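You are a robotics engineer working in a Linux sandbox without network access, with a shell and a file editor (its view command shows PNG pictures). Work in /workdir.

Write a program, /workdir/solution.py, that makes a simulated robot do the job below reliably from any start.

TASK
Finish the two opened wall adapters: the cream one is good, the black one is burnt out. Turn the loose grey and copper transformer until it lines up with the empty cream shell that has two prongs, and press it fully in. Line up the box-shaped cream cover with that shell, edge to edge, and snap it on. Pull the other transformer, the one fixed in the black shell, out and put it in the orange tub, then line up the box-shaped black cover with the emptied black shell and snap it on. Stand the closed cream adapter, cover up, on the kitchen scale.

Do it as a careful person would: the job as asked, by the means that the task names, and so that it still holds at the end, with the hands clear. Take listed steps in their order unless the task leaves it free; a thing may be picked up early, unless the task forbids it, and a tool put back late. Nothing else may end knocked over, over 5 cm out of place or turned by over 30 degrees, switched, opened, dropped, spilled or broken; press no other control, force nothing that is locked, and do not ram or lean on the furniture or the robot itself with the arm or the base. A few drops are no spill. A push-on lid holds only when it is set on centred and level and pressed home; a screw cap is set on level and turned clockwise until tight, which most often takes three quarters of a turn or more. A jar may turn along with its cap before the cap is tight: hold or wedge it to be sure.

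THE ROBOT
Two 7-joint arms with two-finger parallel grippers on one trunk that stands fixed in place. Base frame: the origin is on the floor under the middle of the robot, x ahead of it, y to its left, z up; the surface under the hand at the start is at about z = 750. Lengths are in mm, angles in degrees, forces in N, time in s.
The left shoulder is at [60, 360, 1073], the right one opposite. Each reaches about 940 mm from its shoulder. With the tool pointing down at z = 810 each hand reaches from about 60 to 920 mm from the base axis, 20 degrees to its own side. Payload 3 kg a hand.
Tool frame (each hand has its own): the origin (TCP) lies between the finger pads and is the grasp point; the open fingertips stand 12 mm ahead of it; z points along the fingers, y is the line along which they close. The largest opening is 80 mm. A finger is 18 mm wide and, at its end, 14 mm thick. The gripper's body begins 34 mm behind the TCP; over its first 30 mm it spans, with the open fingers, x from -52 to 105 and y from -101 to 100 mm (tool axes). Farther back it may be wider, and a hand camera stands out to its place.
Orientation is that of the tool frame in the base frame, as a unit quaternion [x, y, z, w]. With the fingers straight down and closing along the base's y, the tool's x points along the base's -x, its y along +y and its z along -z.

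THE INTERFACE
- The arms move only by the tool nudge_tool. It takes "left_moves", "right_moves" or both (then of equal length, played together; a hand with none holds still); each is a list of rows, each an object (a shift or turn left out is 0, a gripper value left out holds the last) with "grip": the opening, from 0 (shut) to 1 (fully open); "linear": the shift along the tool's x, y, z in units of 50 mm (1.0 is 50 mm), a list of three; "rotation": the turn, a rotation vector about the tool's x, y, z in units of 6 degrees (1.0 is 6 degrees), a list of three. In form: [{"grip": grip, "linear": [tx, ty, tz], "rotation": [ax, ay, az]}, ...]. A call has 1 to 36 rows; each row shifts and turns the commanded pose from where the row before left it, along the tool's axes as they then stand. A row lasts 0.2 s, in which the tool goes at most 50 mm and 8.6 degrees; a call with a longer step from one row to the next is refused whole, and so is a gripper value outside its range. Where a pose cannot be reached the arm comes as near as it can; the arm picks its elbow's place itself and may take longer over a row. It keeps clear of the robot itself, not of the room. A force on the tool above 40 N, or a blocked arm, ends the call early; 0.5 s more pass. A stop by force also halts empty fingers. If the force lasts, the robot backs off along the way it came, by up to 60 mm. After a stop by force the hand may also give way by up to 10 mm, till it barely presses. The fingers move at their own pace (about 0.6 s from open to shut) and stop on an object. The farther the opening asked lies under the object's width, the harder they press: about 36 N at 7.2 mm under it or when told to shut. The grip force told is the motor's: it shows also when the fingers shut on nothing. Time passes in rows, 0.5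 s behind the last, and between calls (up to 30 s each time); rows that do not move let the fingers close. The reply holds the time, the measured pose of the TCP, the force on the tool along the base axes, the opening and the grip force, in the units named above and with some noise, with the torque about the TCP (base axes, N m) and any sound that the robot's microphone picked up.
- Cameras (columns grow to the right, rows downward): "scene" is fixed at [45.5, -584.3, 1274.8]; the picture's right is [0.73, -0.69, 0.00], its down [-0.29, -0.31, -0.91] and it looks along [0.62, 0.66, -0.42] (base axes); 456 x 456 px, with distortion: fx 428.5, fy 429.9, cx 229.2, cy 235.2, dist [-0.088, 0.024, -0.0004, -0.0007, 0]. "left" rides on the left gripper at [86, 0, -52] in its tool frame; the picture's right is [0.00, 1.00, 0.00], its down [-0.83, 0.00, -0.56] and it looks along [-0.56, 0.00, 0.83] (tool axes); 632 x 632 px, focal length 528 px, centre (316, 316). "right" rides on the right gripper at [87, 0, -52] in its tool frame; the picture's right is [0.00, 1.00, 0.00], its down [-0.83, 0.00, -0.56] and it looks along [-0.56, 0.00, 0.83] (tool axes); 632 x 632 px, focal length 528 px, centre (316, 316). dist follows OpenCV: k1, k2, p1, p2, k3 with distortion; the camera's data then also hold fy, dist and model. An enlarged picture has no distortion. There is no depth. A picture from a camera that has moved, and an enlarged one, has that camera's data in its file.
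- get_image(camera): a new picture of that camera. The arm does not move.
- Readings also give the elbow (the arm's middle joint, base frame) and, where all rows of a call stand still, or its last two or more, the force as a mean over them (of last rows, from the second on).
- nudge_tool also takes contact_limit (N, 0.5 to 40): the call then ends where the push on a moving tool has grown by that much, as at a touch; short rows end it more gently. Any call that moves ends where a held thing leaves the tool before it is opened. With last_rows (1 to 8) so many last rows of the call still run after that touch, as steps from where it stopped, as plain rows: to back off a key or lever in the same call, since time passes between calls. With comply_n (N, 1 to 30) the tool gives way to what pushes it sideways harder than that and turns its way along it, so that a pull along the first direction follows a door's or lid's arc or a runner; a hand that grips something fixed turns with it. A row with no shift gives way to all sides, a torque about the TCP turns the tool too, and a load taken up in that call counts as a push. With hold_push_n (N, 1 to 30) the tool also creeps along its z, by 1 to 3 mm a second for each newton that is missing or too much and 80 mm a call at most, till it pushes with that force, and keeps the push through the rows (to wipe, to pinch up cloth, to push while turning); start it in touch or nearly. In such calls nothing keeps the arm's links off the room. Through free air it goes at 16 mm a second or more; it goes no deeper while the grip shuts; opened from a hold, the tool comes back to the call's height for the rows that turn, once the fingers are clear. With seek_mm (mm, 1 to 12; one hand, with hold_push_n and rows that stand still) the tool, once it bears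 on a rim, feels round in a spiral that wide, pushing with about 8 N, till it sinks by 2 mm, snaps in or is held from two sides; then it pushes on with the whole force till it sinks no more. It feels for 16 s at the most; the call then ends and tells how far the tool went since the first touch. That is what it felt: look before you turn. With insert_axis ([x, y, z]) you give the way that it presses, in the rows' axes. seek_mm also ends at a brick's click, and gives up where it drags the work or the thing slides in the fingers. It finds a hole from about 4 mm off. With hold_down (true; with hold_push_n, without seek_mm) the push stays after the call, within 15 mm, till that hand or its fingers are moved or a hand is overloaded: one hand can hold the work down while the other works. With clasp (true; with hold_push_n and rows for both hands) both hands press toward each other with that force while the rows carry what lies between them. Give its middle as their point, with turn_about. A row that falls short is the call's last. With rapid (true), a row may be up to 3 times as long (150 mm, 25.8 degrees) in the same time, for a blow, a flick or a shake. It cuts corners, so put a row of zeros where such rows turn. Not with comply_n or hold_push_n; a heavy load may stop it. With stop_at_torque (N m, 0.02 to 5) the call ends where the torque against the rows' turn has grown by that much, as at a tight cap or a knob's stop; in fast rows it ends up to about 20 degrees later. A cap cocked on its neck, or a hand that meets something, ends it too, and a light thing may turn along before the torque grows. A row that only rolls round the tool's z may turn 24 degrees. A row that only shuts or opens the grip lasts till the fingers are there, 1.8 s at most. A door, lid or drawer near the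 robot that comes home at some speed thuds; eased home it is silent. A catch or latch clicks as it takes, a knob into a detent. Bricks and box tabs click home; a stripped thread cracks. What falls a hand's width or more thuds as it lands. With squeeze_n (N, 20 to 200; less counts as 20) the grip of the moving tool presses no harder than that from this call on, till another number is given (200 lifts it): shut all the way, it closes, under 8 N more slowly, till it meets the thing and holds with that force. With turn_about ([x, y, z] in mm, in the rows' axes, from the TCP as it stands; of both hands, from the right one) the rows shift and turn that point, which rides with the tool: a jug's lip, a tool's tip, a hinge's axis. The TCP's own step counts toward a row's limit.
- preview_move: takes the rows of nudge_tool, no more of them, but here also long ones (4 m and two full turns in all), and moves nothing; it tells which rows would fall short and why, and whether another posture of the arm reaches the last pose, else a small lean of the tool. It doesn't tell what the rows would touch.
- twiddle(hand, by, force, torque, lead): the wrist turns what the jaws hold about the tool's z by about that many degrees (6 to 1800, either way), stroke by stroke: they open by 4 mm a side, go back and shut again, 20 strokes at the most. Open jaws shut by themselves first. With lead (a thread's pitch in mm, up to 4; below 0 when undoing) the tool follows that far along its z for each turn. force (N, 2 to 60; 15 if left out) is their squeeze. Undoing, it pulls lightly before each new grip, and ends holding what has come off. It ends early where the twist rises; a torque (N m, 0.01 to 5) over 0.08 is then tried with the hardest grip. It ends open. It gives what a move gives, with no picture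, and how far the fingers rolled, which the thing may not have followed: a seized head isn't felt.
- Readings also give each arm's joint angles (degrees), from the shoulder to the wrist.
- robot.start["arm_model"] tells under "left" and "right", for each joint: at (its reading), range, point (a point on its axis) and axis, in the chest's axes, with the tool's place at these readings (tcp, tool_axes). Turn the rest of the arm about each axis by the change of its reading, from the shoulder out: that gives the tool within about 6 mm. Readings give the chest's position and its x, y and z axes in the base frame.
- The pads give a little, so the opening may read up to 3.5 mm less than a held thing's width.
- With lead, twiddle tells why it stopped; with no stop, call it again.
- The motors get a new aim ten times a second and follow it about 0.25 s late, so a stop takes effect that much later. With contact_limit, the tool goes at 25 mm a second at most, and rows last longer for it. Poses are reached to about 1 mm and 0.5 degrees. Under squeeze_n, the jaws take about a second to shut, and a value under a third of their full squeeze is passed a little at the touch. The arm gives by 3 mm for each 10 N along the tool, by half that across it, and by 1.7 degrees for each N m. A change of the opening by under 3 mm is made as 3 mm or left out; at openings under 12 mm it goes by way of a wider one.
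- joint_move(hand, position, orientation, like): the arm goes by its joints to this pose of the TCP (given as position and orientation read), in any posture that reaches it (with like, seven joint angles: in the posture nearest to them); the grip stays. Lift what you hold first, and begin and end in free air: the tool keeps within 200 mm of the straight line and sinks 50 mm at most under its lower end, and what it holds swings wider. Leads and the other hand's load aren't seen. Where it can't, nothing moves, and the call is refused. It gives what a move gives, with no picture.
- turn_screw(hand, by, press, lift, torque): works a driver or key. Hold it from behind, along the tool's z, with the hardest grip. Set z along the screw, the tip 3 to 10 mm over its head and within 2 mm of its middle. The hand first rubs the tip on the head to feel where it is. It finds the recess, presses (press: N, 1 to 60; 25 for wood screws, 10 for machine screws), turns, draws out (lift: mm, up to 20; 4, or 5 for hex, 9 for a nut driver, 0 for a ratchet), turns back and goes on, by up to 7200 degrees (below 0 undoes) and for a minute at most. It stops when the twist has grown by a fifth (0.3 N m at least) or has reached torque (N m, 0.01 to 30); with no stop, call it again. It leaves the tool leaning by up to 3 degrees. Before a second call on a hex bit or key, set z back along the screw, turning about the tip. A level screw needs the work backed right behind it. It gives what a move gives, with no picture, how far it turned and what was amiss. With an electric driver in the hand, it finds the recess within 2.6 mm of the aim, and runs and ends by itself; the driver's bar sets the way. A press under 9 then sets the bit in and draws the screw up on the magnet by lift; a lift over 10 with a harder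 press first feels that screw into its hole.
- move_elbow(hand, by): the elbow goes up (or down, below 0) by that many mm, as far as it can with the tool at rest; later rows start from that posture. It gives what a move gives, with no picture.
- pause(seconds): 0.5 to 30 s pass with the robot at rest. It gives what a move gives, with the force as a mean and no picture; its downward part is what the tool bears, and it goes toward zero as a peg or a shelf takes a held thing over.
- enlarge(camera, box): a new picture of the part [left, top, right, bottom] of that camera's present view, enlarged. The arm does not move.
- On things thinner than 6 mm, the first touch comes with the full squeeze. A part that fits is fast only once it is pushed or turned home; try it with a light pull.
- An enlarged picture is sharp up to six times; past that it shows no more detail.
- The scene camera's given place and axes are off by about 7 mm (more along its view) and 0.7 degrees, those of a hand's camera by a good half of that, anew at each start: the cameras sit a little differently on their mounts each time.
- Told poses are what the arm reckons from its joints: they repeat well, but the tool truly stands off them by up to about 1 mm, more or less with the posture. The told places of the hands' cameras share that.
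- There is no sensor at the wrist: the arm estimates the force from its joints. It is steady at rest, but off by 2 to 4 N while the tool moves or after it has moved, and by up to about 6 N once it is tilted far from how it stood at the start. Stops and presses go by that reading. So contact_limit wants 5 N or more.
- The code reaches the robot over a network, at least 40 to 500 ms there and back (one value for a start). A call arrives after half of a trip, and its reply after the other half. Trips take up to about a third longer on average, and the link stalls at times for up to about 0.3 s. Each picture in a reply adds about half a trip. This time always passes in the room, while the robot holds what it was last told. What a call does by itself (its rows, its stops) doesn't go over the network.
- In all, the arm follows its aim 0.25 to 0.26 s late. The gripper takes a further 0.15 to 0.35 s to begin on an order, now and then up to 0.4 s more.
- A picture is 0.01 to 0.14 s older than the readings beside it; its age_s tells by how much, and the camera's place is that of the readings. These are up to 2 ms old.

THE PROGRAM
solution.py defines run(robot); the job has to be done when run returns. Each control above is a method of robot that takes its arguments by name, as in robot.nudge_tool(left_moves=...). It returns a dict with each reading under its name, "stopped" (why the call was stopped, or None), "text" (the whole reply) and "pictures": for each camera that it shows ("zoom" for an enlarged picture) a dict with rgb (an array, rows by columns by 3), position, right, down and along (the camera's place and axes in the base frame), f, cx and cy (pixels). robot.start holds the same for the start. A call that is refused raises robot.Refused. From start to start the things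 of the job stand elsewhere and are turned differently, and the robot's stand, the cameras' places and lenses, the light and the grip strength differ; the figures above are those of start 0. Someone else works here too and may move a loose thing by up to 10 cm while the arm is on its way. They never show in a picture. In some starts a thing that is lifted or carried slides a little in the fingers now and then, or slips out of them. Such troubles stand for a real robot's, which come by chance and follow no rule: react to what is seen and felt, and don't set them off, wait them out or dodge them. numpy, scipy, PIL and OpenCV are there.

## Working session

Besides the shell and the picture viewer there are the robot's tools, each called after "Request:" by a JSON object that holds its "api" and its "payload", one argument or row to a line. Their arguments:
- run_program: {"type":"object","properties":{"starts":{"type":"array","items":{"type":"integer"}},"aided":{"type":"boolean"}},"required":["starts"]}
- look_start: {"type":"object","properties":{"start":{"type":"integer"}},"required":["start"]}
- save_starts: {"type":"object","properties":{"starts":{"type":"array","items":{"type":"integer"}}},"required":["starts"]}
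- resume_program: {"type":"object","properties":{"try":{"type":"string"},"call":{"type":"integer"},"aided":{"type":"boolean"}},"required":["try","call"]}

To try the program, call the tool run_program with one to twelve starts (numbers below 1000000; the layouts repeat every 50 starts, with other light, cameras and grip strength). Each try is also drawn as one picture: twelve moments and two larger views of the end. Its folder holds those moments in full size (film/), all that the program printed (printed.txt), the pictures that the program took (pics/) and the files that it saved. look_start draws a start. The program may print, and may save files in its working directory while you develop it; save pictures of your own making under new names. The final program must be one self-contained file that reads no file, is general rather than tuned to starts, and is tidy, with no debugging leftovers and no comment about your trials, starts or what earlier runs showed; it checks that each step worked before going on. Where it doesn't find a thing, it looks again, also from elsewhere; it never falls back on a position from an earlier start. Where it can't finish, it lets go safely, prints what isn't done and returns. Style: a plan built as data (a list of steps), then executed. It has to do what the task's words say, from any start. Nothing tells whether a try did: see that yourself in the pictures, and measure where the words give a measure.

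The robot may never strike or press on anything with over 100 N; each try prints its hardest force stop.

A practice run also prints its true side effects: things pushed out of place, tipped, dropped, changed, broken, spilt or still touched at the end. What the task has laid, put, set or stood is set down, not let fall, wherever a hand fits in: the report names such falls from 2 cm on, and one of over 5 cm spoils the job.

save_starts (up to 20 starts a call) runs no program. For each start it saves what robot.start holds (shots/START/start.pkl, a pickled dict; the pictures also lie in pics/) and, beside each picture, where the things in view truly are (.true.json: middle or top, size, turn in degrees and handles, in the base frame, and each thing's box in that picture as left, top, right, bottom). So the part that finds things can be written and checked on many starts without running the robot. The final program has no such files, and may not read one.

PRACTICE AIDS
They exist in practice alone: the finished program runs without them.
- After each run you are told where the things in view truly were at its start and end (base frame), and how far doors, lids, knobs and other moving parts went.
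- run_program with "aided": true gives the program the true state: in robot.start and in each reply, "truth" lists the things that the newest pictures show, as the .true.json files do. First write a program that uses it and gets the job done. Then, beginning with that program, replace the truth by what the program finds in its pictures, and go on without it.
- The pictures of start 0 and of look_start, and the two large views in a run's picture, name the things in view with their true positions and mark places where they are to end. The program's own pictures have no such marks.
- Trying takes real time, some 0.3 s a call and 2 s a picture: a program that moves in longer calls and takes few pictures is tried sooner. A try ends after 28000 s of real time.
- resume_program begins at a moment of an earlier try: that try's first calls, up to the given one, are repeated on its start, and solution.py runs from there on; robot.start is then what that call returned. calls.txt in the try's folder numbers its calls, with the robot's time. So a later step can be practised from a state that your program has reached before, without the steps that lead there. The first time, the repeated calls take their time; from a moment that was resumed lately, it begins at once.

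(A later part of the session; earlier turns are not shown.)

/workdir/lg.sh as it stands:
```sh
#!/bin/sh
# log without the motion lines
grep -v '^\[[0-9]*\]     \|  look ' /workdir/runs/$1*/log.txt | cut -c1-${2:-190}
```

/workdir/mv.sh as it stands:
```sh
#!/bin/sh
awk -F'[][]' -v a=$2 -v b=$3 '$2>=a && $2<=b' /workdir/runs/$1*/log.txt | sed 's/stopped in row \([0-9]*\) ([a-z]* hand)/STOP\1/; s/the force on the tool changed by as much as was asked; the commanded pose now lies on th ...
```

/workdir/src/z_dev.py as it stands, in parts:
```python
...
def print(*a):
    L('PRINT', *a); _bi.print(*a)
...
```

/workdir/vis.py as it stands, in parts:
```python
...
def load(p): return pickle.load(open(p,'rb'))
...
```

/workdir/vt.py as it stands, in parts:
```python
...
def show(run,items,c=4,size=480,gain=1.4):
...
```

```bash
cd /workdir && ./lg.sh 025 230
```

```text
[1] FLIP loose transformer 1
[5]   REC v001 loose transformer True (465.4 -268.3 750.0 y6.3 l0.0) moved 0.5 0.2 TRUE [([461.0, -262.0, 769.0], 6.0, 0)] mid [ 465.4 -268.3  769. ] 0.91/0.9 0.75/0.9 0.1s
[12]   LOAD v002 loose transformer change [ 1.4 -1.4 -0.9] [-0.6 -0.1  0.7] TRUE [([458.0, -279.0, 817.0], 0.0, 90)] mid [ 461.9 -278.7  809.6] 0.60/0.6 0.64/0.7 0.59/0.6 0.36/0.8 0.38/0.8 0.57/0.7 0.30/0.8 0.60/0.5 0.43/0.7 0.34/
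[19]   REC v003 loose transformer True (459.9 -262.6 773.1 y0.7 l90.0) moved 1.5 0.7 TRUE [([456.0, -281.0, 781.0], 0.0, 90)] mid [ 460.1 -281.5  773.1] 0.73/0.9 0.46/0.9 0.1s
[19] FLIP loose transformer 5
[23]   REC v004 loose transformer True (459.8 -260.9 773.1 y0.4 l90.0) moved 1.7 0.3 TRUE [([456.0, -281.0, 781.0], 0.0, 90)] mid [ 459.9 -279.9  773.1] 0.78/0.9 0.58/0.9 0.1s
[30]   LOAD v005 loose transformer change [2.1 1.3 0.4] [ 2.3  0.1 -1.6] TRUE [([459.0, -258.0, 806.0], 3.0, 179)] mid [ 462.5 -250.1  806.5] 0.58/0.8 0.66/0.7 0.55/0.7 0.21/0.8 0.48/0.8 0.08/0.8 0.33/0.8 0.56/0.8 0.61/0.7 0.10/0.
[37]   REC v006 loose transformer True (459.8 -251.3 787.9 y-178.7 l0.0) moved 1.3 1.3 TRUE [([456.0, -258.0, 769.0], 1.0, 180)] mid [ 459.8 -251.3  768.9] 0.79/0.9 0.65/0.9 0.1s
[37] STEP stand loose transformer t 165.7 cpu 4
[42]   ANY [7, 8] loose transformer True (459.9 -249.5 787.9 y-178.7 l0.0) side 5 lean 180 propped False TRUE [([456.0, -258.0, 769.0], 1.0, 180)] mid [ 459.9 -249.5  768.9] 0.90/0.9 0.89/0.9 0.89/0.9 0.89/0.9 0.87/0.9 flat ['0.87
[44]   ANY [9] loose transformer True (459.4 -249.5 787.9 y-178.9 l0.0) side 5 lean 180 propped False TRUE [([456.0, -258.0, 769.0], 1.0, 180)] mid [ 459.4 -249.5  768.9] 0.91/0.9 0.88/0.9 0.85/0.9 0.82/0.9 0.71/0.9 flat ['0.88/0.
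[47]   REC v010 loose transformer True (459.7 -250.6 787.9 y-178.9 l0.0) moved 1.1 0.0 TRUE [([456.0, -258.0, 769.0], 1.0, 180)] mid [ 459.7 -250.6  768.9] 0.75/0.9 0.63/0.9 0.1s
[54]   LOAD v011 loose transformer change [ 3.  -1.1 -1.1] [-0.8 -4.   0.4] TRUE [([458.0, -249.0, 818.0], -4.0, 90)] mid [ 461.6 -248.6  810.7] 0.79/0.7
[56]   LOAD v012 loose transformer change [ 0.3  0.2 -0.3] [ 0.5 -0.2 -0. ] TRUE [([456.0, -251.0, 819.0], 0.0, 91)] mid [ 459.9 -249.8  811.2] 0.84/0.7
[63]   REC v013 loose transformer True (459.8 -230.8 773.1 y-0.4 l90.0) moved 0.4 0.4 TRUE [([456.0, -251.0, 781.0], 0.0, 90)] mid [ 459.6 -249.7  773.1] 0.81/0.9 0.56/0.9 0.1s
[67]   REC v014 loose transformer True (459.7 -233.4 773.1 y-0.4 l90.0) moved 2.6 0.0 TRUE [([456.0, -251.0, 781.0], 0.0, 90)] mid [ 459.6 -252.4  773.1] 0.67/0.9 0.45/0.9 0.1s
[74]   LOAD v015 loose transformer change [ 1.5  0.8 -2.1] [-0.2 -0.9  0.2] ERR(0.5 1.2 -1.1 y-0.1) tilt1 0.94/0.7
[81]   REC v016 loose transformer True (460.8 -249.8 750.0 y-0.3 l0.0) moved 0.8 0.3 ERR(0.8 1.2 0.0 y-0.3) tilt0 0.93/0.9 0.76/0.9 0.1s
[81] PRINT loose transformer True
[81] FLIP cream cover 1
[85]   REC v017 cream cover True (622.5 -319.2 750.0 y-90.1 l0.0) moved 1.5 0.1 TRUE [([620.0, -320.0, 765.0], -90.0, 0)] mid [ 622.5 -319.2  765. ] 0.87/1.0 0.72/1.0 0.1s
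[92]   LOAD v018 cream cover change [-1.1 -3.6  0.6] [-0.5  0.4  0.4] TRUE [([611.0, -310.0, 825.0], -120.0, 93)] mid [ 610.6 -309.7  824.4] 0.84/0.8 0.92/0.8
[96] PRINT flip the right hand did not get where it was sent (stopped in row 4 (right hand): the arm was blocked (forearm on something outside); the commanded pose is now the measured one)
[96] STEP stand cream cover t 272.0 cpu 18
[99]   LOAD v019 cream cover change [ 0.4 -0.1  0.7] [-1.1  0.1 -0.1] TRUE [([609.0, -311.0, 829.0], -150.0, 94)] mid [ 609.8 -309.4  827.8] 0.94/0.8
[106]   REC v020 cream cover True (618.4 -323.6 790.9 y29.8 l86.5) moved 1.1 0.2 TRUE [([611.0, -312.0, 790.0], -150.0, 94)] mid [ 611.  -310.5  790. ] 0.89/1.0 0.77/1.0 0.1s
[112]   ANY [21, 22] cream cover True (619.0 -324.0 790.9 y-149.9 l86.5) side 2 lean 94 propped False TRUE [([611.0, -312.0, 790.0], -150.0, 94)] mid [ 611.5 -311.1  790. ] 0.97/1.0 0.97/1.0 0.96/1.0 0.96/1.0 0.96/1.0 flat ['0.95/
[114]   ANY [23] cream cover True (618.6 -324.3 790.9 y30.1 l86.5) side 1 lean 94 propped False TRUE [([611.0, -312.0, 790.0], -150.0, 94)] mid [ 611.1 -311.3  790. ] 0.91/1.0 0.90/1.0 0.90/1.0 0.90/1.0 0.90/1.0 flat ['0.91/1.0'] 
[119]   REC v024 cream cover False (618.6 -324.3 790.9 y30.1 l86.5) moved 0.0 0.0 TRUE [([611.0, -312.0, 790.0], -150.0, 94)] mid [ 611.1 -311.3  790. ] 0.57/1.0 0.37/1.0 0.1s
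[122]   REC v025 cream cover True (618.6 -324.1 790.9 y30.0 l86.5) moved 0.2 0.1 TRUE [([611.0, -312.0, 790.0], -150.0, 94)] mid [ 611.1 -311.1  790. ] 0.98/1.0 0.98/1.0 0.0s
[125]   REC v026 cream cover False (618.6 -324.1 790.9 y30.0 l86.5) moved 0.0 0.0 TRUE [([611.0, -312.0, 790.0], -150.0, 94)] mid [ 611.1 -311.1  790. ] 0.57/1.0 0.37/1.0 0.1s
[128]   REC v027 cream cover True (618.3 -324.1 790.9 y30.1 l86.5) moved 0.3 0.1 TRUE [([611.0, -312.0, 790.0], -150.0, 94)] mid [ 610.8 -311.1  790. ] 0.99/1.0 0.99/1.0 0.1s
[131]   REC v028 cream cover False (618.3 -324.1 790.9 y30.1 l86.5) moved 0.0 0.0 TRUE [([611.0, -312.0, 790.0], -150.0, 94)] mid [ 610.8 -311.1  790. ] 0.56/1.0 0.36/1.0 0.1s
[134]   REC v029 cream cover True (618.5 -324.2 790.9 y30.1 l86.5) moved 0.2 0.0 TRUE [([611.0, -312.0, 790.0], -150.0, 94)] mid [ 610.9 -311.2  790. ] 0.99/1.0 0.98/1.0 0.0s
[137]   REC v030 cream cover False (618.5 -324.2 790.9 y30.1 l86.5) moved 0.0 0.0 TRUE [([611.0, -312.0, 790.0], -150.0, 94)] mid [ 610.9 -311.2  790. ] 0.53/1.0 0.39/1.0 0.1s
[140]   REC v031 cream cover True (618.5 -323.8 790.9 y30.0 l86.5) moved 0.4 0.0 TRUE [([611.0, -312.0, 790.0], -150.0, 94)] mid [ 611.  -310.8  790. ] 0.99/1.0 0.99/1.0 0.1s
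[143]   REC v032 cream cover False (618.5 -323.8 790.9 y30.0 l86.5) moved 0.0 0.0 TRUE [([611.0, -312.0, 790.0], -150.0, 94)] mid [ 611.  -310.8  790. ] 0.58/1.0 0.36/1.0 0.1s
[146]   REC v033 cream cover True (618.6 -323.9 790.9 y30.1 l86.5) moved 0.2 0.0 TRUE [([611.0, -312.0, 790.0], -150.0, 94)] mid [ 611.1 -310.9  790. ] 0.99/1.0 0.99/1.0 0.1s
[149]   REC v034 cream cover False (618.6 -323.9 790.9 y30.1 l86.5) moved 0.0 0.0 TRUE [([611.0, -312.0, 790.0], -150.0, 94)] mid [ 611.1 -310.9  790. ] 0.54/1.0 0.33/1.0 0.1s
[152]   REC v035 cream cover True (618.6 -323.9 790.9 y30.1 l86.5) moved 0.1 0.0 TRUE [([611.0, -312.0, 790.0], -150.0, 94)] mid [ 611.  -310.9  790. ] 0.99/1.0 0.98/1.0 0.1s
[152] PRINT Trouble (stand cream cover): the cream cover could not be brought to its place.
[155]   REC v036 cream cover False (618.6 -323.9 790.9 y30.1 l86.5) moved 0.0 0.0 TRUE [([611.0, -312.0, 790.0], -150.0, 94)] mid [ 611.  -310.9  790. ] 0.57/1.0 0.38/1.0 0.1s
[158]   REC v037 cream cover True (618.4 -324.1 790.9 y30.1 l86.5) moved 0.3 0.0 TRUE [([611.0, -312.0, 790.0], -150.0, 94)] mid [ 610.9 -311.1  790. ] 0.99/1.0 0.98/1.0 0.1s
[161]   REC v038 cream cover False (618.4 -324.1 790.9 y30.1 l86.5) moved 0.0 0.0 TRUE [([611.0, -312.0, 790.0], -150.0, 94)] mid [ 610.9 -311.1  790. ] 0.56/1.0 0.36/1.0 0.1s
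[164]   REC v039 cream cover True (618.8 -323.8 790.9 y30.1 l86.5) moved 0.4 0.0 TRUE [([611.0, -312.0, 790.0], -150.0, 94)] mid [ 611.2 -310.8  790. ] 0.99/1.0 0.98/1.0 0.1s
[167]   REC v040 cream cover False (618.8 -323.8 790.9 y30.1 l86.5) moved 0.0 0.0 TRUE [([611.0, -312.0, 790.0], -150.0, 94)] mid [ 611.2 -310.8  790. ] 0.52/1.0 0.29/1.0 0.1s
[170]   REC v041 cream cover True (618.6 -324.0 790.9 y30.1 l86.5) moved 0.2 0.0 TRUE [([611.0, -312.0, 790.0], -150.0, 94)] mid [ 611.1 -310.9  790. ] 0.98/1.0 0.99/1.0 0.1s
[173]   REC v042 cream cover False (618.6 -324.0 790.9 y30.1 l86.5) moved 0.0 0.0 TRUE [([611.0, -312.0, 790.0], -150.0, 94)] mid [ 611.1 -310.9  790. ] 0.54/1.0 0.34/1.0 0.1s
[176]   REC v043 cream cover True (618.7 -324.0 790.9 y30.1 l86.5) moved 0.0 0.0 TRUE [([611.0, -312.0, 790.0], -150.0, 94)] mid [ 611.2 -311.   790. ] 0.99/1.0 0.99/1.0 0.1s
[179]   REC v044 cream cover False (618.7 -324.0 790.9 y30.1 l86.5) moved 0.0 0.0 TRUE [([611.0, -312.0, 790.0], -150.0, 94)] mid [ 611.2 -311.   790. ] 0.60/1.0 0.38/1.0 0.1s
[182]   REC v045 cream cover True (618.6 -324.0 790.9 y30.0 l86.5) moved 0.1 0.0 TRUE [([611.0, -312.0, 790.0], -150.0, 94)] mid [ 611.1 -311.   790. ] 0.99/1.0 0.99/1.0 0.1s
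[185]   REC v046 cream cover False (618.6 -324.0 790.9 y30.0 l86.5) moved 0.0 0.0 TRUE [([611.0, -312.0, 790.0], -150.0, 94)] mid [ 611.1 -311.   790. ] 0.63/1.0 0.34/1.0 0.1s
[188]   REC v047 cream cover True (618.5 -324.2 790.9 y30.1 l86.5) moved 0.2 0.0 TRUE [([611.0, -312.0, 790.0], -150.0, 94)] mid [ 611.  -311.2  790. ] 0.99/1.0 0.99/1.0 0.0s
[188] PRINT Trouble (stand cream cover): the cream cover could not be brought to its place.
[191]   REC v048 cream cover False (618.5 -324.2 790.9 y30.1 l86.5) moved 0.0 0.0 TRUE [([611.0, -312.0, 790.0], -150.0, 94)] mid [ 611.  -311.2  790. ] 0.56/1.0 0.36/1.0 0.1s
[194]   REC v049 cream cover True (618.5 -323.9 790.9 y30.0 l86.5) moved 0.2 0.1 TRUE [([611.0, -312.0, 790.0], -150.0, 94)] mid [ 611.  -310.9  790. ] 0.98/1.0 0.98/1.0 0.0s
[197]   REC v050 cream cover False (618.5 -323.9 790.9 y30.0 l86.5) moved 0.0 0.0 TRUE [([611.0, -312.0, 790.0], -150.0, 94)] mid [ 611.  -310.9  790. ] 0.53/1.0 0.36/1.0 0.1s
[200]   REC v051 cream cover True (618.6 -323.8 790.9 y30.1 l86.5) moved 0.2 0.0 TRUE [([611.0, -312.0, 790.0], -150.0, 94)] mid [ 611.1 -310.8  790. ] 0.99/1.0 0.98/1.0 0.0s
[203]   REC v052 cream cover False (618.6 -323.8 790.9 y30.1 l86.5) moved 0.0 0.0 TRUE [([611.0, -312.0, 790.0], -150.0, 94)] mid [ 611.1 -310.8  790. ] 0.54/1.0 0.39/1.0 0.1s
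[206]   REC v053 cream cover True (618.3 -324.0 790.9 y30.0 l86.5) moved 0.4 0.0 TRUE [([611.0, -312.0, 790.0], -150.0, 94)] mid [ 610.8 -311.   790. ] 0.99/1.0 0.99/1.0 0.0s
[209]   REC v054 cream cover False (618.3 -324.0 790.9 y30.0 l86.5) moved 0.0 0.0 TRUE [([611.0, -312.0, 790.0], -150.0, 94)] mid [ 610.8 -311.   790. ] 0.56/1.0 0.36/1.0 0.1s
[212]   REC v055 cream cover True (618.5 -323.9 790.9 y30.0 l86.5) moved 0.3 0.0 TRUE [([611.0, -312.0, 790.0], -150.0, 94)] mid [ 611.  -310.9  790. ] 0.98/1.0 0.98/1.0 0.0s
[215]   REC v056 cream cover False (618.5 -323.9 790.9 y30.0 l86.5) moved 0.0 0.0 TRUE [([611.0, -312.0, 790.0], -150.0, 94)] mid [ 611.  -310.9  790. ] 0.51/1.0 0.35/1.0 0.0s
[218]   REC v057 cream cover True (618.7 -324.0 790.9 y30.1 l86.5) moved 0.3 0.0 TRUE [([611.0, -312.0, 790.0], -150.0, 94)] mid [ 611.2 -311.   790. ] 0.99/1.0 0.99/1.0 0.0s
[221]   REC v058 cream cover False (618.7 -324.0 790.9 y30.1 l86.5) moved 0.0 0.0 TRUE [([611.0, -312.0, 790.0], -150.0, 94)] mid [ 611.2 -311.   790. ] 0.63/1.0 0.35/1.0 0.1s
[224]   REC v059 cream cover True (618.5 -324.0 790.9 y30.0 l86.5) moved 0.3 0.0 TRUE [([611.0, -312.0, 790.0], -150.0, 94)] mid [ 611. -311.  790.] 0.98/1.0 0.98/1.0 0.0s
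[224] PRINT Trouble (stand cream cover): the cream cover could not be brought to its place.
[227]   REC v060 cream cover False (618.5 -324.0 790.9 y30.0 l86.5) moved 0.0 0.0 TRUE [([611.0, -312.0, 790.0], -150.0, 94)] mid [ 611. -311.  790.] 0.55/1.0 0.37/1.0 0.1s
[230]   REC v061 cream cover True (618.6 -323.7 790.9 y30.0 l86.5) moved 0.3 0.0 TRUE [([611.0, -312.0, 790.0], -150.0, 94)] mid [ 611.1 -310.7  790. ] 0.99/1.0 0.99/1.0 0.0s
[233]   REC v062 cream cover False (618.6 -323.7 790.9 y30.0 l86.5) moved 0.0 0.0 TRUE [([611.0, -312.0, 790.0], -150.0, 94)] mid [ 611.1 -310.7  790. ] 0.55/1.0 0.36/1.0 0.1s
[236]   REC v063 cream cover True (618.6 -324.1 790.9 y30.1 l86.5) moved 0.3 0.0 TRUE [([611.0, -312.0, 790.0], -150.0, 94)] mid [ 611.1 -311.1  790. ] 0.99/1.0 0.99/1.0 0.0s
[239]   REC v064 cream cover False (618.6 -324.1 790.9 y30.1 l86.5) moved 0.0 0.0 TRUE [([611.0, -312.0, 790.0], -150.0, 94)] mid [ 611.1 -311.1  790. ] 0.58/1.0 0.40/1.0 0.1s
[242]   REC v065 cream cover True (618.6 -324.0 790.9 y30.1 l86.5) moved 0.1 0.0 TRUE [([611.0, -312.0, 790.0], -150.0, 94)] mid [ 611.1 -311.   790. ] 0.99/1.0 0.99/1.0 0.0s
[245]   REC v066 cream cover False (618.6 -324.0 790.9 y30.1 l86.5) moved 0.0 0.0 TRUE [([611.0, -312.0, 790.0], -150.0, 94)] mid [ 611.1 -311.   790. ] 0.52/1.0 0.32/1.0 0.1s
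[248]   REC v067 cream cover True (618.6 -324.0 790.9 y30.1 l86.5) moved 0.1 0.0 TRUE [([611.0, -312.0, 790.0], -150.0, 94)] mid [ 611.1 -311.   790. ] 0.99/1.0 0.99/1.0 0.0s
[251]   REC v068 cream cover False (618.6 -324.0 790.9 y30.1 l86.5) moved 0.0 0.0 TRUE [([611.0, -312.0, 790.0], -150.0, 94)] mid [ 611.1 -311.   790. ] 0.53/1.0 0.32/1.0 0.1s
[254]   REC v069 cream cover True (618.8 -324.1 790.9 y30.1 l86.5) moved 0.2 0.0 TRUE [([611.0, -312.0, 790.0], -150.0, 94)] mid [ 611.3 -311.1  790. ] 0.99/1.0 0.99/1.0 0.1s
[257]   REC v070 cream cover False (618.8 -324.1 790.9 y30.1 l86.5) moved 0.0 0.0 TRUE [([611.0, -312.0, 790.0], -150.0, 94)] mid [ 611.3 -311.1  790. ] 0.54/1.0 0.33/1.0 0.1s
[260]   REC v071 cream cover True (618.5 -323.9 790.9 y30.1 l86.5) moved 0.3 0.0 TRUE [([611.0, -312.0, 790.0], -150.0, 94)] mid [ 611.  -310.9  790. ] 0.98/1.0 0.98/1.0 0.0s
[260] PRINT Trouble (stand cream cover): the cream cover could not be brought to its place.
[263]   REC v072 cream cover False (618.5 -323.9 790.9 y30.1 l86.5) moved 0.0 0.0 TRUE [([611.0, -312.0, 790.0], -150.0, 94)] mid [ 611.  -310.9  790. ] 0.62/1.0 0.45/1.0 0.1s
[266]   REC v073 cream cover True (618.5 -324.0 790.9 y30.1 l86.5) moved 0.1 0.0 TRUE [([611.0, -312.0, 790.0], -150.0, 94)] mid [ 611. -311.  790.] 0.99/1.0 0.99/1.0 0.1s
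[269]   REC v074 cream cover False (618.5 -324.0 790.9 y30.1 l86.5) moved 0.0 0.0 TRUE [([611.0, -312.0, 790.0], -150.0, 94)] mid [ 611. -311.  790.] 0.56/1.0 0.34/1.0 0.1s
[272]   REC v075 cream cover True (618.5 -324.1 790.9 y30.0 l86.5) moved 0.1 0.1 TRUE [([611.0, -312.0, 790.0], -150.0, 94)] mid [ 611.  -311.1  790. ] 0.98/1.0 0.99/1.0 0.1s
[275]   REC v076 cream cover False (618.5 -324.1 790.9 y30.0 l86.5) moved 0.0 0.0 TRUE [([611.0, -312.0, 790.0], -150.0, 94)] mid [ 611.  -311.1  790. ] 0.51/1.0 0.31/1.0 0.1s
[278]   REC v077 cream cover True (618.6 -323.8 790.9 y30.1 l86.5) moved 0.3 0.1 TRUE [([611.0, -312.0, 790.0], -150.0, 94)] mid [ 611.1 -310.8  790. ] 0.99/1.0 0.99/1.0 0.1s
[281]   REC v078 cream cover False (618.6 -323.8 790.9 y30.1 l86.5) moved 0.0 0.0 TRUE [([611.0, -312.0, 790.0], -150.0, 94)] mid [ 611.1 -310.8  790. ] 0.50/1.0 0.33/1.0 0.1s
[284]   REC v079 cream cover True (618.6 -323.7 790.9 y30.1 l86.5) moved 0.1 0.0 TRUE [([611.0, -312.0, 790.0], -150.0, 94)] mid [ 611.1 -310.7  790. ] 0.99/1.0 0.98/1.0 0.1s
[287]   REC v080 cream cover False (618.6 -323.7 790.9 y30.1 l86.5) moved 0.0 0.0 TRUE [([611.0, -312.0, 790.0], -150.0, 94)] mid [ 611.1 -310.7  790. ] 0.57/1.0 0.37/1.0 0.1s
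[290]   REC v081 cream cover True (618.9 -324.2 790.9 y30.1 l86.5) moved 0.6 0.0 TRUE [([611.0, -312.0, 790.0], -150.0, 94)] mid [ 611.3 -311.2  790. ] 0.99/1.0 0.98/1.0 0.1s
[293]   REC v082 cream cover False (618.9 -324.2 790.9 y30.1 l86.5) moved 0.0 0.0 TRUE [([611.0, -312.0, 790.0], -150.0, 94)] mid [ 611.3 -311.2  790. ] 0.53/1.0 0.37/1.0 0.1s
[296]   REC v083 cream cover True (618.3 -324.0 790.9 y30.0 l86.5) moved 0.6 0.1 TRUE [([611.0, -312.0, 790.0], -150.0, 94)] mid [ 610.8 -311.   790. ] 0.99/1.0 0.99/1.0 0.0s
[296] PRINT Trouble (stand cream cover): the cream cover could not be brought to its place.
[299]   REC v084 cream cover False (618.3 -324.0 790.9 y30.0 l86.5) moved 0.0 0.0 TRUE [([611.0, -312.0, 790.0], -150.0, 94)] mid [ 610.8 -311.   790. ] 0.59/1.0 0.38/1.0 0.1s
[302]   REC v085 cream cover True (618.5 -323.7 790.9 y30.1 l86.5) moved 0.4 0.1 TRUE [([611.0, -312.0, 790.0], -150.0, 94)] mid [ 611.  -310.7  790. ] 0.98/1.0 0.98/1.0 0.0s
[305]   REC v086 cream cover False (618.5 -323.7 790.9 y30.1 l86.5) moved 0.0 0.0 TRUE [([611.0, -312.0, 790.0], -150.0, 94)] mid [ 611.  -310.7  790. ] 0.54/1.0 0.33/1.0 0.1s
[308]   REC v087 cream cover True (618.8 -323.9 790.9 y30.1 l86.5) moved 0.4 0.0 TRUE [([611.0, -312.0, 790.0], -150.0, 94)] mid [ 611.3 -310.9  790. ] 0.99/1.0 0.99/1.0 0.0s
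[311]   REC v088 cream cover False (618.8 -323.9 790.9 y30.1 l86.5) moved 0.0 0.0 TRUE [([611.0, -312.0, 790.0], -150.0, 94)] mid [ 611.3 -310.9  790. ] 0.52/1.0 0.36/1.0 0.1s
[314]   REC v089 cream cover True (618.7 -323.8 790.9 y30.0 l86.5) moved 0.2 0.0 TRUE [([611.0, -312.0, 790.0], -150.0, 94)] mid [ 611.1 -310.8  790. ] 0.99/1.0 0.99/1.0 0.0s
[317]   REC v090 cream cover False (618.7 -323.8 790.9 y30.0 l86.5) moved 0.0 0.0 TRUE [([611.0, -312.0, 790.0], -150.0, 94)] mid [ 611.1 -310.8  790. ] 0.55/1.0 0.38/1.0 0.1s
[320]   REC v091 cream cover True (618.6 -324.0 790.9 y30.0 l86.5) moved 0.1 0.0 TRUE [([611.0, -312.0, 790.0], -150.0, 94)] mid [ 611.1 -311.   790. ] 0.98/1.0 0.99/1.0 0.0s
[323]   REC v092 cream cover False (618.6 -324.0 790.9 y30.0 l86.5) moved 0.0 0.0 TRUE [([611.0, -312.0, 790.0], -150.0, 94)] mid [ 611.1 -311.   790. ] 0.59/1.0 0.36/1.0 0.1s
[326]   REC v093 cream cover True (618.7 -324.0 790.9 y30.0 l86.5) moved 0.1 0.0 TRUE [([611.0, -312.0, 790.0], -150.0, 94)] mid [ 611.1 -311.   790. ] 0.98/1.0 0.98/1.0 0.0s
[329]   REC v094 cream cover False (618.7 -324.0 790.9 y30.0 l86.5) moved 0.0 0.0 TRUE [([611.0, -312.0, 790.0], -150.0, 94)] mid [ 611.1 -311.   790. ] 0.54/1.0 0.35/1.0 0.1s
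[332]   REC v095 cream cover True (618.6 -323.9 790.9 y30.0 l86.5) moved 0.2 0.0 TRUE [([611.0, -312.0, 790.0], -150.0, 94)] mid [ 611.  -310.9  790. ] 0.99/1.0 0.98/1.0 0.0s
[332] PRINT Trouble (stand cream cover): the cream cover could not be brought to its place.
[335]   REC v096 cream cover False (618.6 -323.9 790.9 y30.0 l86.5) moved 0.0 0.0 TRUE [([611.0, -312.0, 790.0], -150.0, 94)] mid [ 611.  -310.9  790. ] 0.57/1.0 0.34/1.0 0.1s
[338]   REC v097 cream cover True (618.5 -324.1 790.9 y30.1 l86.5) moved 0.2 0.0 TRUE [([611.0, -312.0, 790.0], -150.0, 94)] mid [ 611.  -311.1  790. ] 0.99/1.0 0.99/1.0 0.0s
[341]   REC v098 cream cover False (618.5 -324.1 790.9 y30.1 l86.5) moved 0.0 0.0 TRUE [([611.0, -312.0, 790.0], -150.0, 94)] mid [ 611.  -311.1  790. ] 0.52/1.0 0.33/1.0 0.1s
[344]   REC v099 cream cover True (618.7 -324.0 790.9 y30.0 l86.5) moved 0.2 0.0 TRUE [([611.0, -312.0, 790.0], -150.0, 94)] mid [ 611.2 -311.   790. ] 0.99/1.0 0.99/1.0 0.1s
[347]   REC v100 cream cover False (618.7 -324.0 790.9 y30.0 l86.5) moved 0.0 0.0 TRUE [([611.0, -312.0, 790.0], -150.0, 94)] mid [ 611.2 -311.   790. ] 0.57/1.0 0.42/1.0 0.1s
[350]   REC v101 cream cover True (618.6 -323.9 790.9 y30.1 l86.5) moved 0.2 0.1 TRUE [([611.0, -312.0, 790.0], -150.0, 94)] mid [ 611.1 -310.9  790. ] 0.99/1.0 0.98/1.0 0.1s
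[353]   REC v102 cream cover False (618.6 -323.9 790.9 y30.1 l86.5) moved 0.0 0.0 TRUE [([611.0, -312.0, 790.0], -150.0, 94)] mid [ 611.1 -310.9  790. ] 0.57/1.0 0.35/1.0 0.1s
[356]   REC v103 cream cover True (619.0 -324.1 790.9 y30.0 l86.5) moved 0.4 0.1 TRUE [([611.0, -312.0, 790.0], -150.0, 94)] mid [ 611.4 -311.1  790. ] 0.98/1.0 0.97/1.0 0.1s
[359]   REC v104 cream cover False (619.0 -324.1 790.9 y30.0 l86.5) moved 0.0 0.0 TRUE [([611.0, -312.0, 790.0], -150.0, 94)] mid [ 611.4 -311.1  790. ] 0.53/1.0 0.34/1.0 0.1s
[362]   REC v105 cream cover True (618.6 -324.2 790.9 y30.1 l86.5) moved 0.4 0.0 TRUE [([611.0, -312.0, 790.0], -150.0, 94)] mid [ 611.  -311.2  790. ] 0.99/1.0 0.99/1.0 0.0s
[365]   REC v106 cream cover False (618.6 -324.2 790.9 y30.1 l86.5) moved 0.0 0.0 TRUE [([611.0, -312.0, 790.0], -150.0, 94)] mid [ 611.  -311.2  790. ] 0.56/1.0 0.38/1.0 0.1s
[368]   REC v107 cream cover True (618.5 -324.0 790.9 y30.0 l86.5) moved 0.2 0.1 TRUE [([611.0, -312.0, 790.0], -150.0, 94)] mid [ 611. -311.  790.] 0.99/1.0 0.99/1.0 0.0s
[368] PRINT Trouble (stand cream cover): the cream cover could not be brought to its place.
[368] PRINT cream cover False
[368] FLIP loose transformer 3
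[371]   REC v108 loose transformer True (460.0 -250.4 750.0 y-0.7 l0.0) moved 0.9 0.5 TRUE [([457.0, -243.0, 769.0], 0.0, 0)] mid [ 460.  -250.4  769. ] 0.80/1.0 0.70/0.9 0.1s
[372] PRINT flip the right hand did not get where it was sent (out of reach)
[372] STEP stand loose transformer t 754.9 cpu 43
[377]   ANY [109, 110] loose transformer True (460.8 -249.8 750.0 y-0.3 l0.0) side 0 lean 0 propped False ERR(0.8 1.2 0.0 y-0.3) tilt0 0.90/0.9 0.90/0.9 0.89/0.9 0.85/0.9 0.84/0.9 flat ['0.90/0.9'] 9.3s
[379]   ANY [111] loose transformer True (460.8 -250.2 750.0 y-0.3 l0.0) side 0 lean 0 propped False ERR(0.8 0.8 0.0 y-0.3) tilt0 0.86/0.9 0.85/0.9 0.77/0.9 0.77/0.9 0.75/0.9 flat ['0.85/0.9'] 3.1s
[379] PRINT loose transformer True
[379] FLIP black cover 1
[383]   REC v112 black cover True (600.0 218.8 750.0 y-89.9 l0.0) moved 0.7 0.3 TRUE [([600.0, 220.0, 765.0], -90.0, 0)] mid [600.  218.8 765. ] 0.83/1.0 0.60/1.0 0.1s
[390]   LOAD v113 black cover change [0.4 1.2 0.3] [0.  0.  0.3] TRUE [([611.0, 230.0, 802.0], -180.0, 0)] mid [610.3 229.  802.7] 0.86/0.6
[397]   REC v114 black cover True (609.6 230.5 750.0 y180.0 l0.0) moved 0.7 0.0 TRUE [([610.0, 232.0, 765.0], 180.0, 0)] mid [609.6 230.5 765. ] 0.87/1.0 0.57/1.0 0.1s
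[400]   REC v115 black cover True (609.4 231.2 750.0 y-179.9 l0.0) moved 0.7 0.1 TRUE [([610.0, 232.0, 765.0], 180.0, 0)] mid [609.4 231.2 765. ] 0.82/1.0 0.59/1.0 0.1s
[407]   LOAD v116 black cover change [-0.1 -1.  -0.9] [-1.   0.3 -0.2] TRUE [([610.0, 230.0, 828.0], -180.0, 94)] mid [610.1 228.9 827.8] 0.91/0.8
[414]   REC v117 black cover True (609.5 214.7 790.9 y-0.0 l86.5) moved 0.6 0.0 TRUE [([610.0, 230.0, 790.0], 180.0, 94)] mid [609.5 229.7 790. ] 0.87/1.0 0.42/1.0 0.1s
[414] FLIP black cover 5
[419]   REC v118 black cover True (609.6 215.3 790.9 y0.6 l86.5) moved 0.6 0.6 TRUE [([610.0, 230.0, 790.0], 180.0, 94)] mid [609.4 230.3 790. ] 0.71/1.0 0.43/1.0 0.0s
[427]   LOAD v119 black cover change [ 0.5 -1.3  1.6] [-1.9 -1.   0.6] TRUE [([610.0, 230.0, 803.0], 179.0, 179)] mid [609.5 229.  801.8] 0.88/0.8
[434]   REC v120 black cover True (609.5 231.3 780.1 y0.3 l0.1) moved 1.3 0.3  0.73/1.0 0.33/1.0 0.1s
[434] STEP stand black cover t 874.1 cpu 62
[440]   REC v121 open black adapter True (599.9 68.3 750.0 y-89.9 l0.0) moved 2.9 0.0  0.85/0.9 0.73/0.9 0.1s
[440]   ANY [121, 122] black cover True (609.8 228.0 773.2 y0.5 l0.1) side 5 lean 180 propped True  0.76/1.0 0.74/1.0 0.73/1.0 0.71/1.0 0.71/1.0 flat ['0.62/1.0'] 8.9s
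[443]   ANY [123] black cover True (610.1 229.4 780.1 y0.6 l0.1) side 5 lean 180 propped False  0.79/1.0 0.78/1.0 0.78/1.0 0.73/1.0 0.73/1.0 flat ['0.79/1.0'] 3.1s
[446]   REC v124 black cover True (609.3 231.4 780.1 y0.3 l0.1) moved 2.2 0.3  0.68/1.0 0.32/1.0 0.1s
[453]   LOAD v125 black cover change [ 0.1 -0.9  0.1] [ 0.4  0.2 -0.3] TRUE [([610.0, 231.0, 826.0], -180.0, 93)] mid [609.9 230.5 826.1] 0.82/0.8
[460]   REC v126 black cover True (608.9 216.4 790.9 y1.1 l86.5) moved 1.8 1.1 TRUE [([609.0, 231.0, 790.0], 180.0, 94)] mid [608.6 231.4 790. ] 0.72/1.0 0.44/1.0 0.0s
[465]   REC v127 black cover True (609.0 215.7 790.9 y-0.4 l86.5) moved 0.7 1.5 TRUE [([609.0, 231.0, 790.0], 180.0, 94)] mid [609.1 230.8 790. ] 0.87/1.0 0.42/1.0 0.1s
[473]   LOAD v128 black cover change [0.1 0.3 0.7] [0.2 0.4 0.1] ERR(-0.2 1.1 0.4 y-0.4) tilt1 0.91/0.7
[480]   REC v129 black cover True (610.0 229.9 750.0 y-179.9 l0.0) moved 0.1 0.1 ERR(0.0 0.1 0.0 y0.1) tilt0 0.84/1.0 0.60/1.0 0.1s
[480] PRINT black cover True
```

```bash
cd /workdir && ./mv.sh 025 89 99 150 | grep -v LOAD; ./mv.sh 025 369 372 400 | grep -v REC; python - <<'EOF'
import pickle, numpy as np
s=pickle.load(open('shots/0/start.pkl','rb'))
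for h in ('right',):
    m=s['arm_model'][h]
    for k,v in m.items(): print(k, np.round(v,2).tolist())
EOF
python -c "
from vt import *
show('025',[(24,'cream cover'),(18,'L'),(120,'black cover'),(123,'black cover'),(2,'L'),(14,'loose transformer')],c=3,size=500,gain=1.3)
"; grep -n "" runs/025_start1/calls.txt | sed -n '140,146p' | cut -c1-200
```

```text
[89]     r 1  (629.0 -318.8 776.2 y179.9 l29.9) F [-1.3, -1.7, 1.6] w 58.9 j7 -196.3 
[90]     r 3  (628.6 -319.0 822.0 y179.9 l29.9) F [-0.3, -0.4, -0.2] w 58.9 j7 -195.9 
[91]     r 14  (600.5 -305.0 833.8 y150.0 l63.5) F [-2.2, 1.6, 1.6] w 58.9 j7 -140.1 
[92]   look right v018
[93]     r 1  (599.7 -304.5 833.5 y149.5 l64.3) F [-1.5, 1.5, -0.9] w 58.9 j7 -138.9 
[94]     r 2 7 (600.2 -305.1 807.2 y149.6 l63.9) F [-2.4, 1.5, -0.5] w 58.9 j7 -129.4 
[95]     r 1 7 (599.2 -305.0 804.1 y149.6 l64.0) F [-1.4, 2.3, 0.1] w 58.9 j7 -126.8 
[96]     r 8 6 (591.9 -305.8 810.3 y149.6 l63.9) F [-1.0, 2.5, -1.0] w 58.9 j7 -126.5 ['the right forearm leant on something, up to 46 N', 'STOP4: the
[96] PRINT flip the right hand did not get where it was sent (STOP4: the arm was blocked (forearm on something outside); the commanded pose is now the
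[96] STEP stand cream cover t 272.0 cpu 18
[97]     r 1  (591.8 -306.3 819.3 y149.6 l64.0) F [0.2, 3.4, -1.6] w 58.9 j7 -126.8 
[98]     r 4  (604.2 -300.6 837.0 y119.4 l63.7) F [-2.0, 0.5, 0.0] w 58.9 j7 -106.3 
[99]   look right v019
[369]     r 9  (426.0 -243.1 830.1 y-0.6 l29.9) F [-0.8, 1.8, 0.1] w 79.8 j7 53.2 
[370]     r 1  (426.0 -243.0 830.1 y-0.6 l29.9) F [-0.8, 1.4, -0.2] w 72.8 j7 53.3 
[371]   look right v108
[372]     r 1  (434.9 -244.0 815.8 y-0.5 l29.8) F [-2.2, 0.2, -0.8] w 72.8 j7 33.7 ['right hand out of reach, approached as far as the arm can: row 1 (row 1: joint 6 at its end (1 is at the shoulder); short by 13.0 mm and 0.0 degrees)']
[372] PRINT flip the right hand did not get where it was sent (out of reach)
[372] STEP stand loose transformer t 754.9 cpu 43
at [5.45, 2.24, -0.54, 111.67, 0.04, 66.17, 4.87]
range [[-164.0, 164.0], [-99.0, 99.0], [-164.0, 164.0], [6.0, 174.0], [-164.0, 164.0], [-33.0, 179.0], [-209.0, 119.0]]
point [[60.0, -360.0, 0.0], [60.0, -360.0, 0.0], [72.3, -358.8, 315.8], [154.4, -351.8, 312.5], [537.5, -318.9, 232.3], [537.5, -318.9, 232.3], [625.0, -311.4, 125.2]]
axis [[0.0, 0.0, 1.0], [-0.09, 1.0, 0.0], [0.04, 0.0, 1.0], [-0.09, 1.0, -0.0], [0.91, 0.08, -0.41], [-0.09, 1.0, 0.0], [-0.0, 0.0, -1.0]]
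140:140 266.7 s nudge_tool
141:141 268.6 s nudge_tool
142:142 269.7 s nudge_tool
143:143 272.0 s nudge_tool
144:144 273.1 s nudge_tool
145:145 274.7 s nudge_tool
146:146 275.1 s get_imageTraceback (most recent call last):
  File "<stdin>", line 5, in <module>
    return _wrapfunc(a, 'round', decimals=decimals, out=out)
    return _wrapit(obj, method, *args, **kwds)
    result = getattr(arr, method)(*args, **kwds)
numpy._core._exceptions._UFuncOutputCastingError: Cannot cast ufunc 'multiply' output from dtype('float64') to dtype('bool') with casting rule 'same_kind'
```

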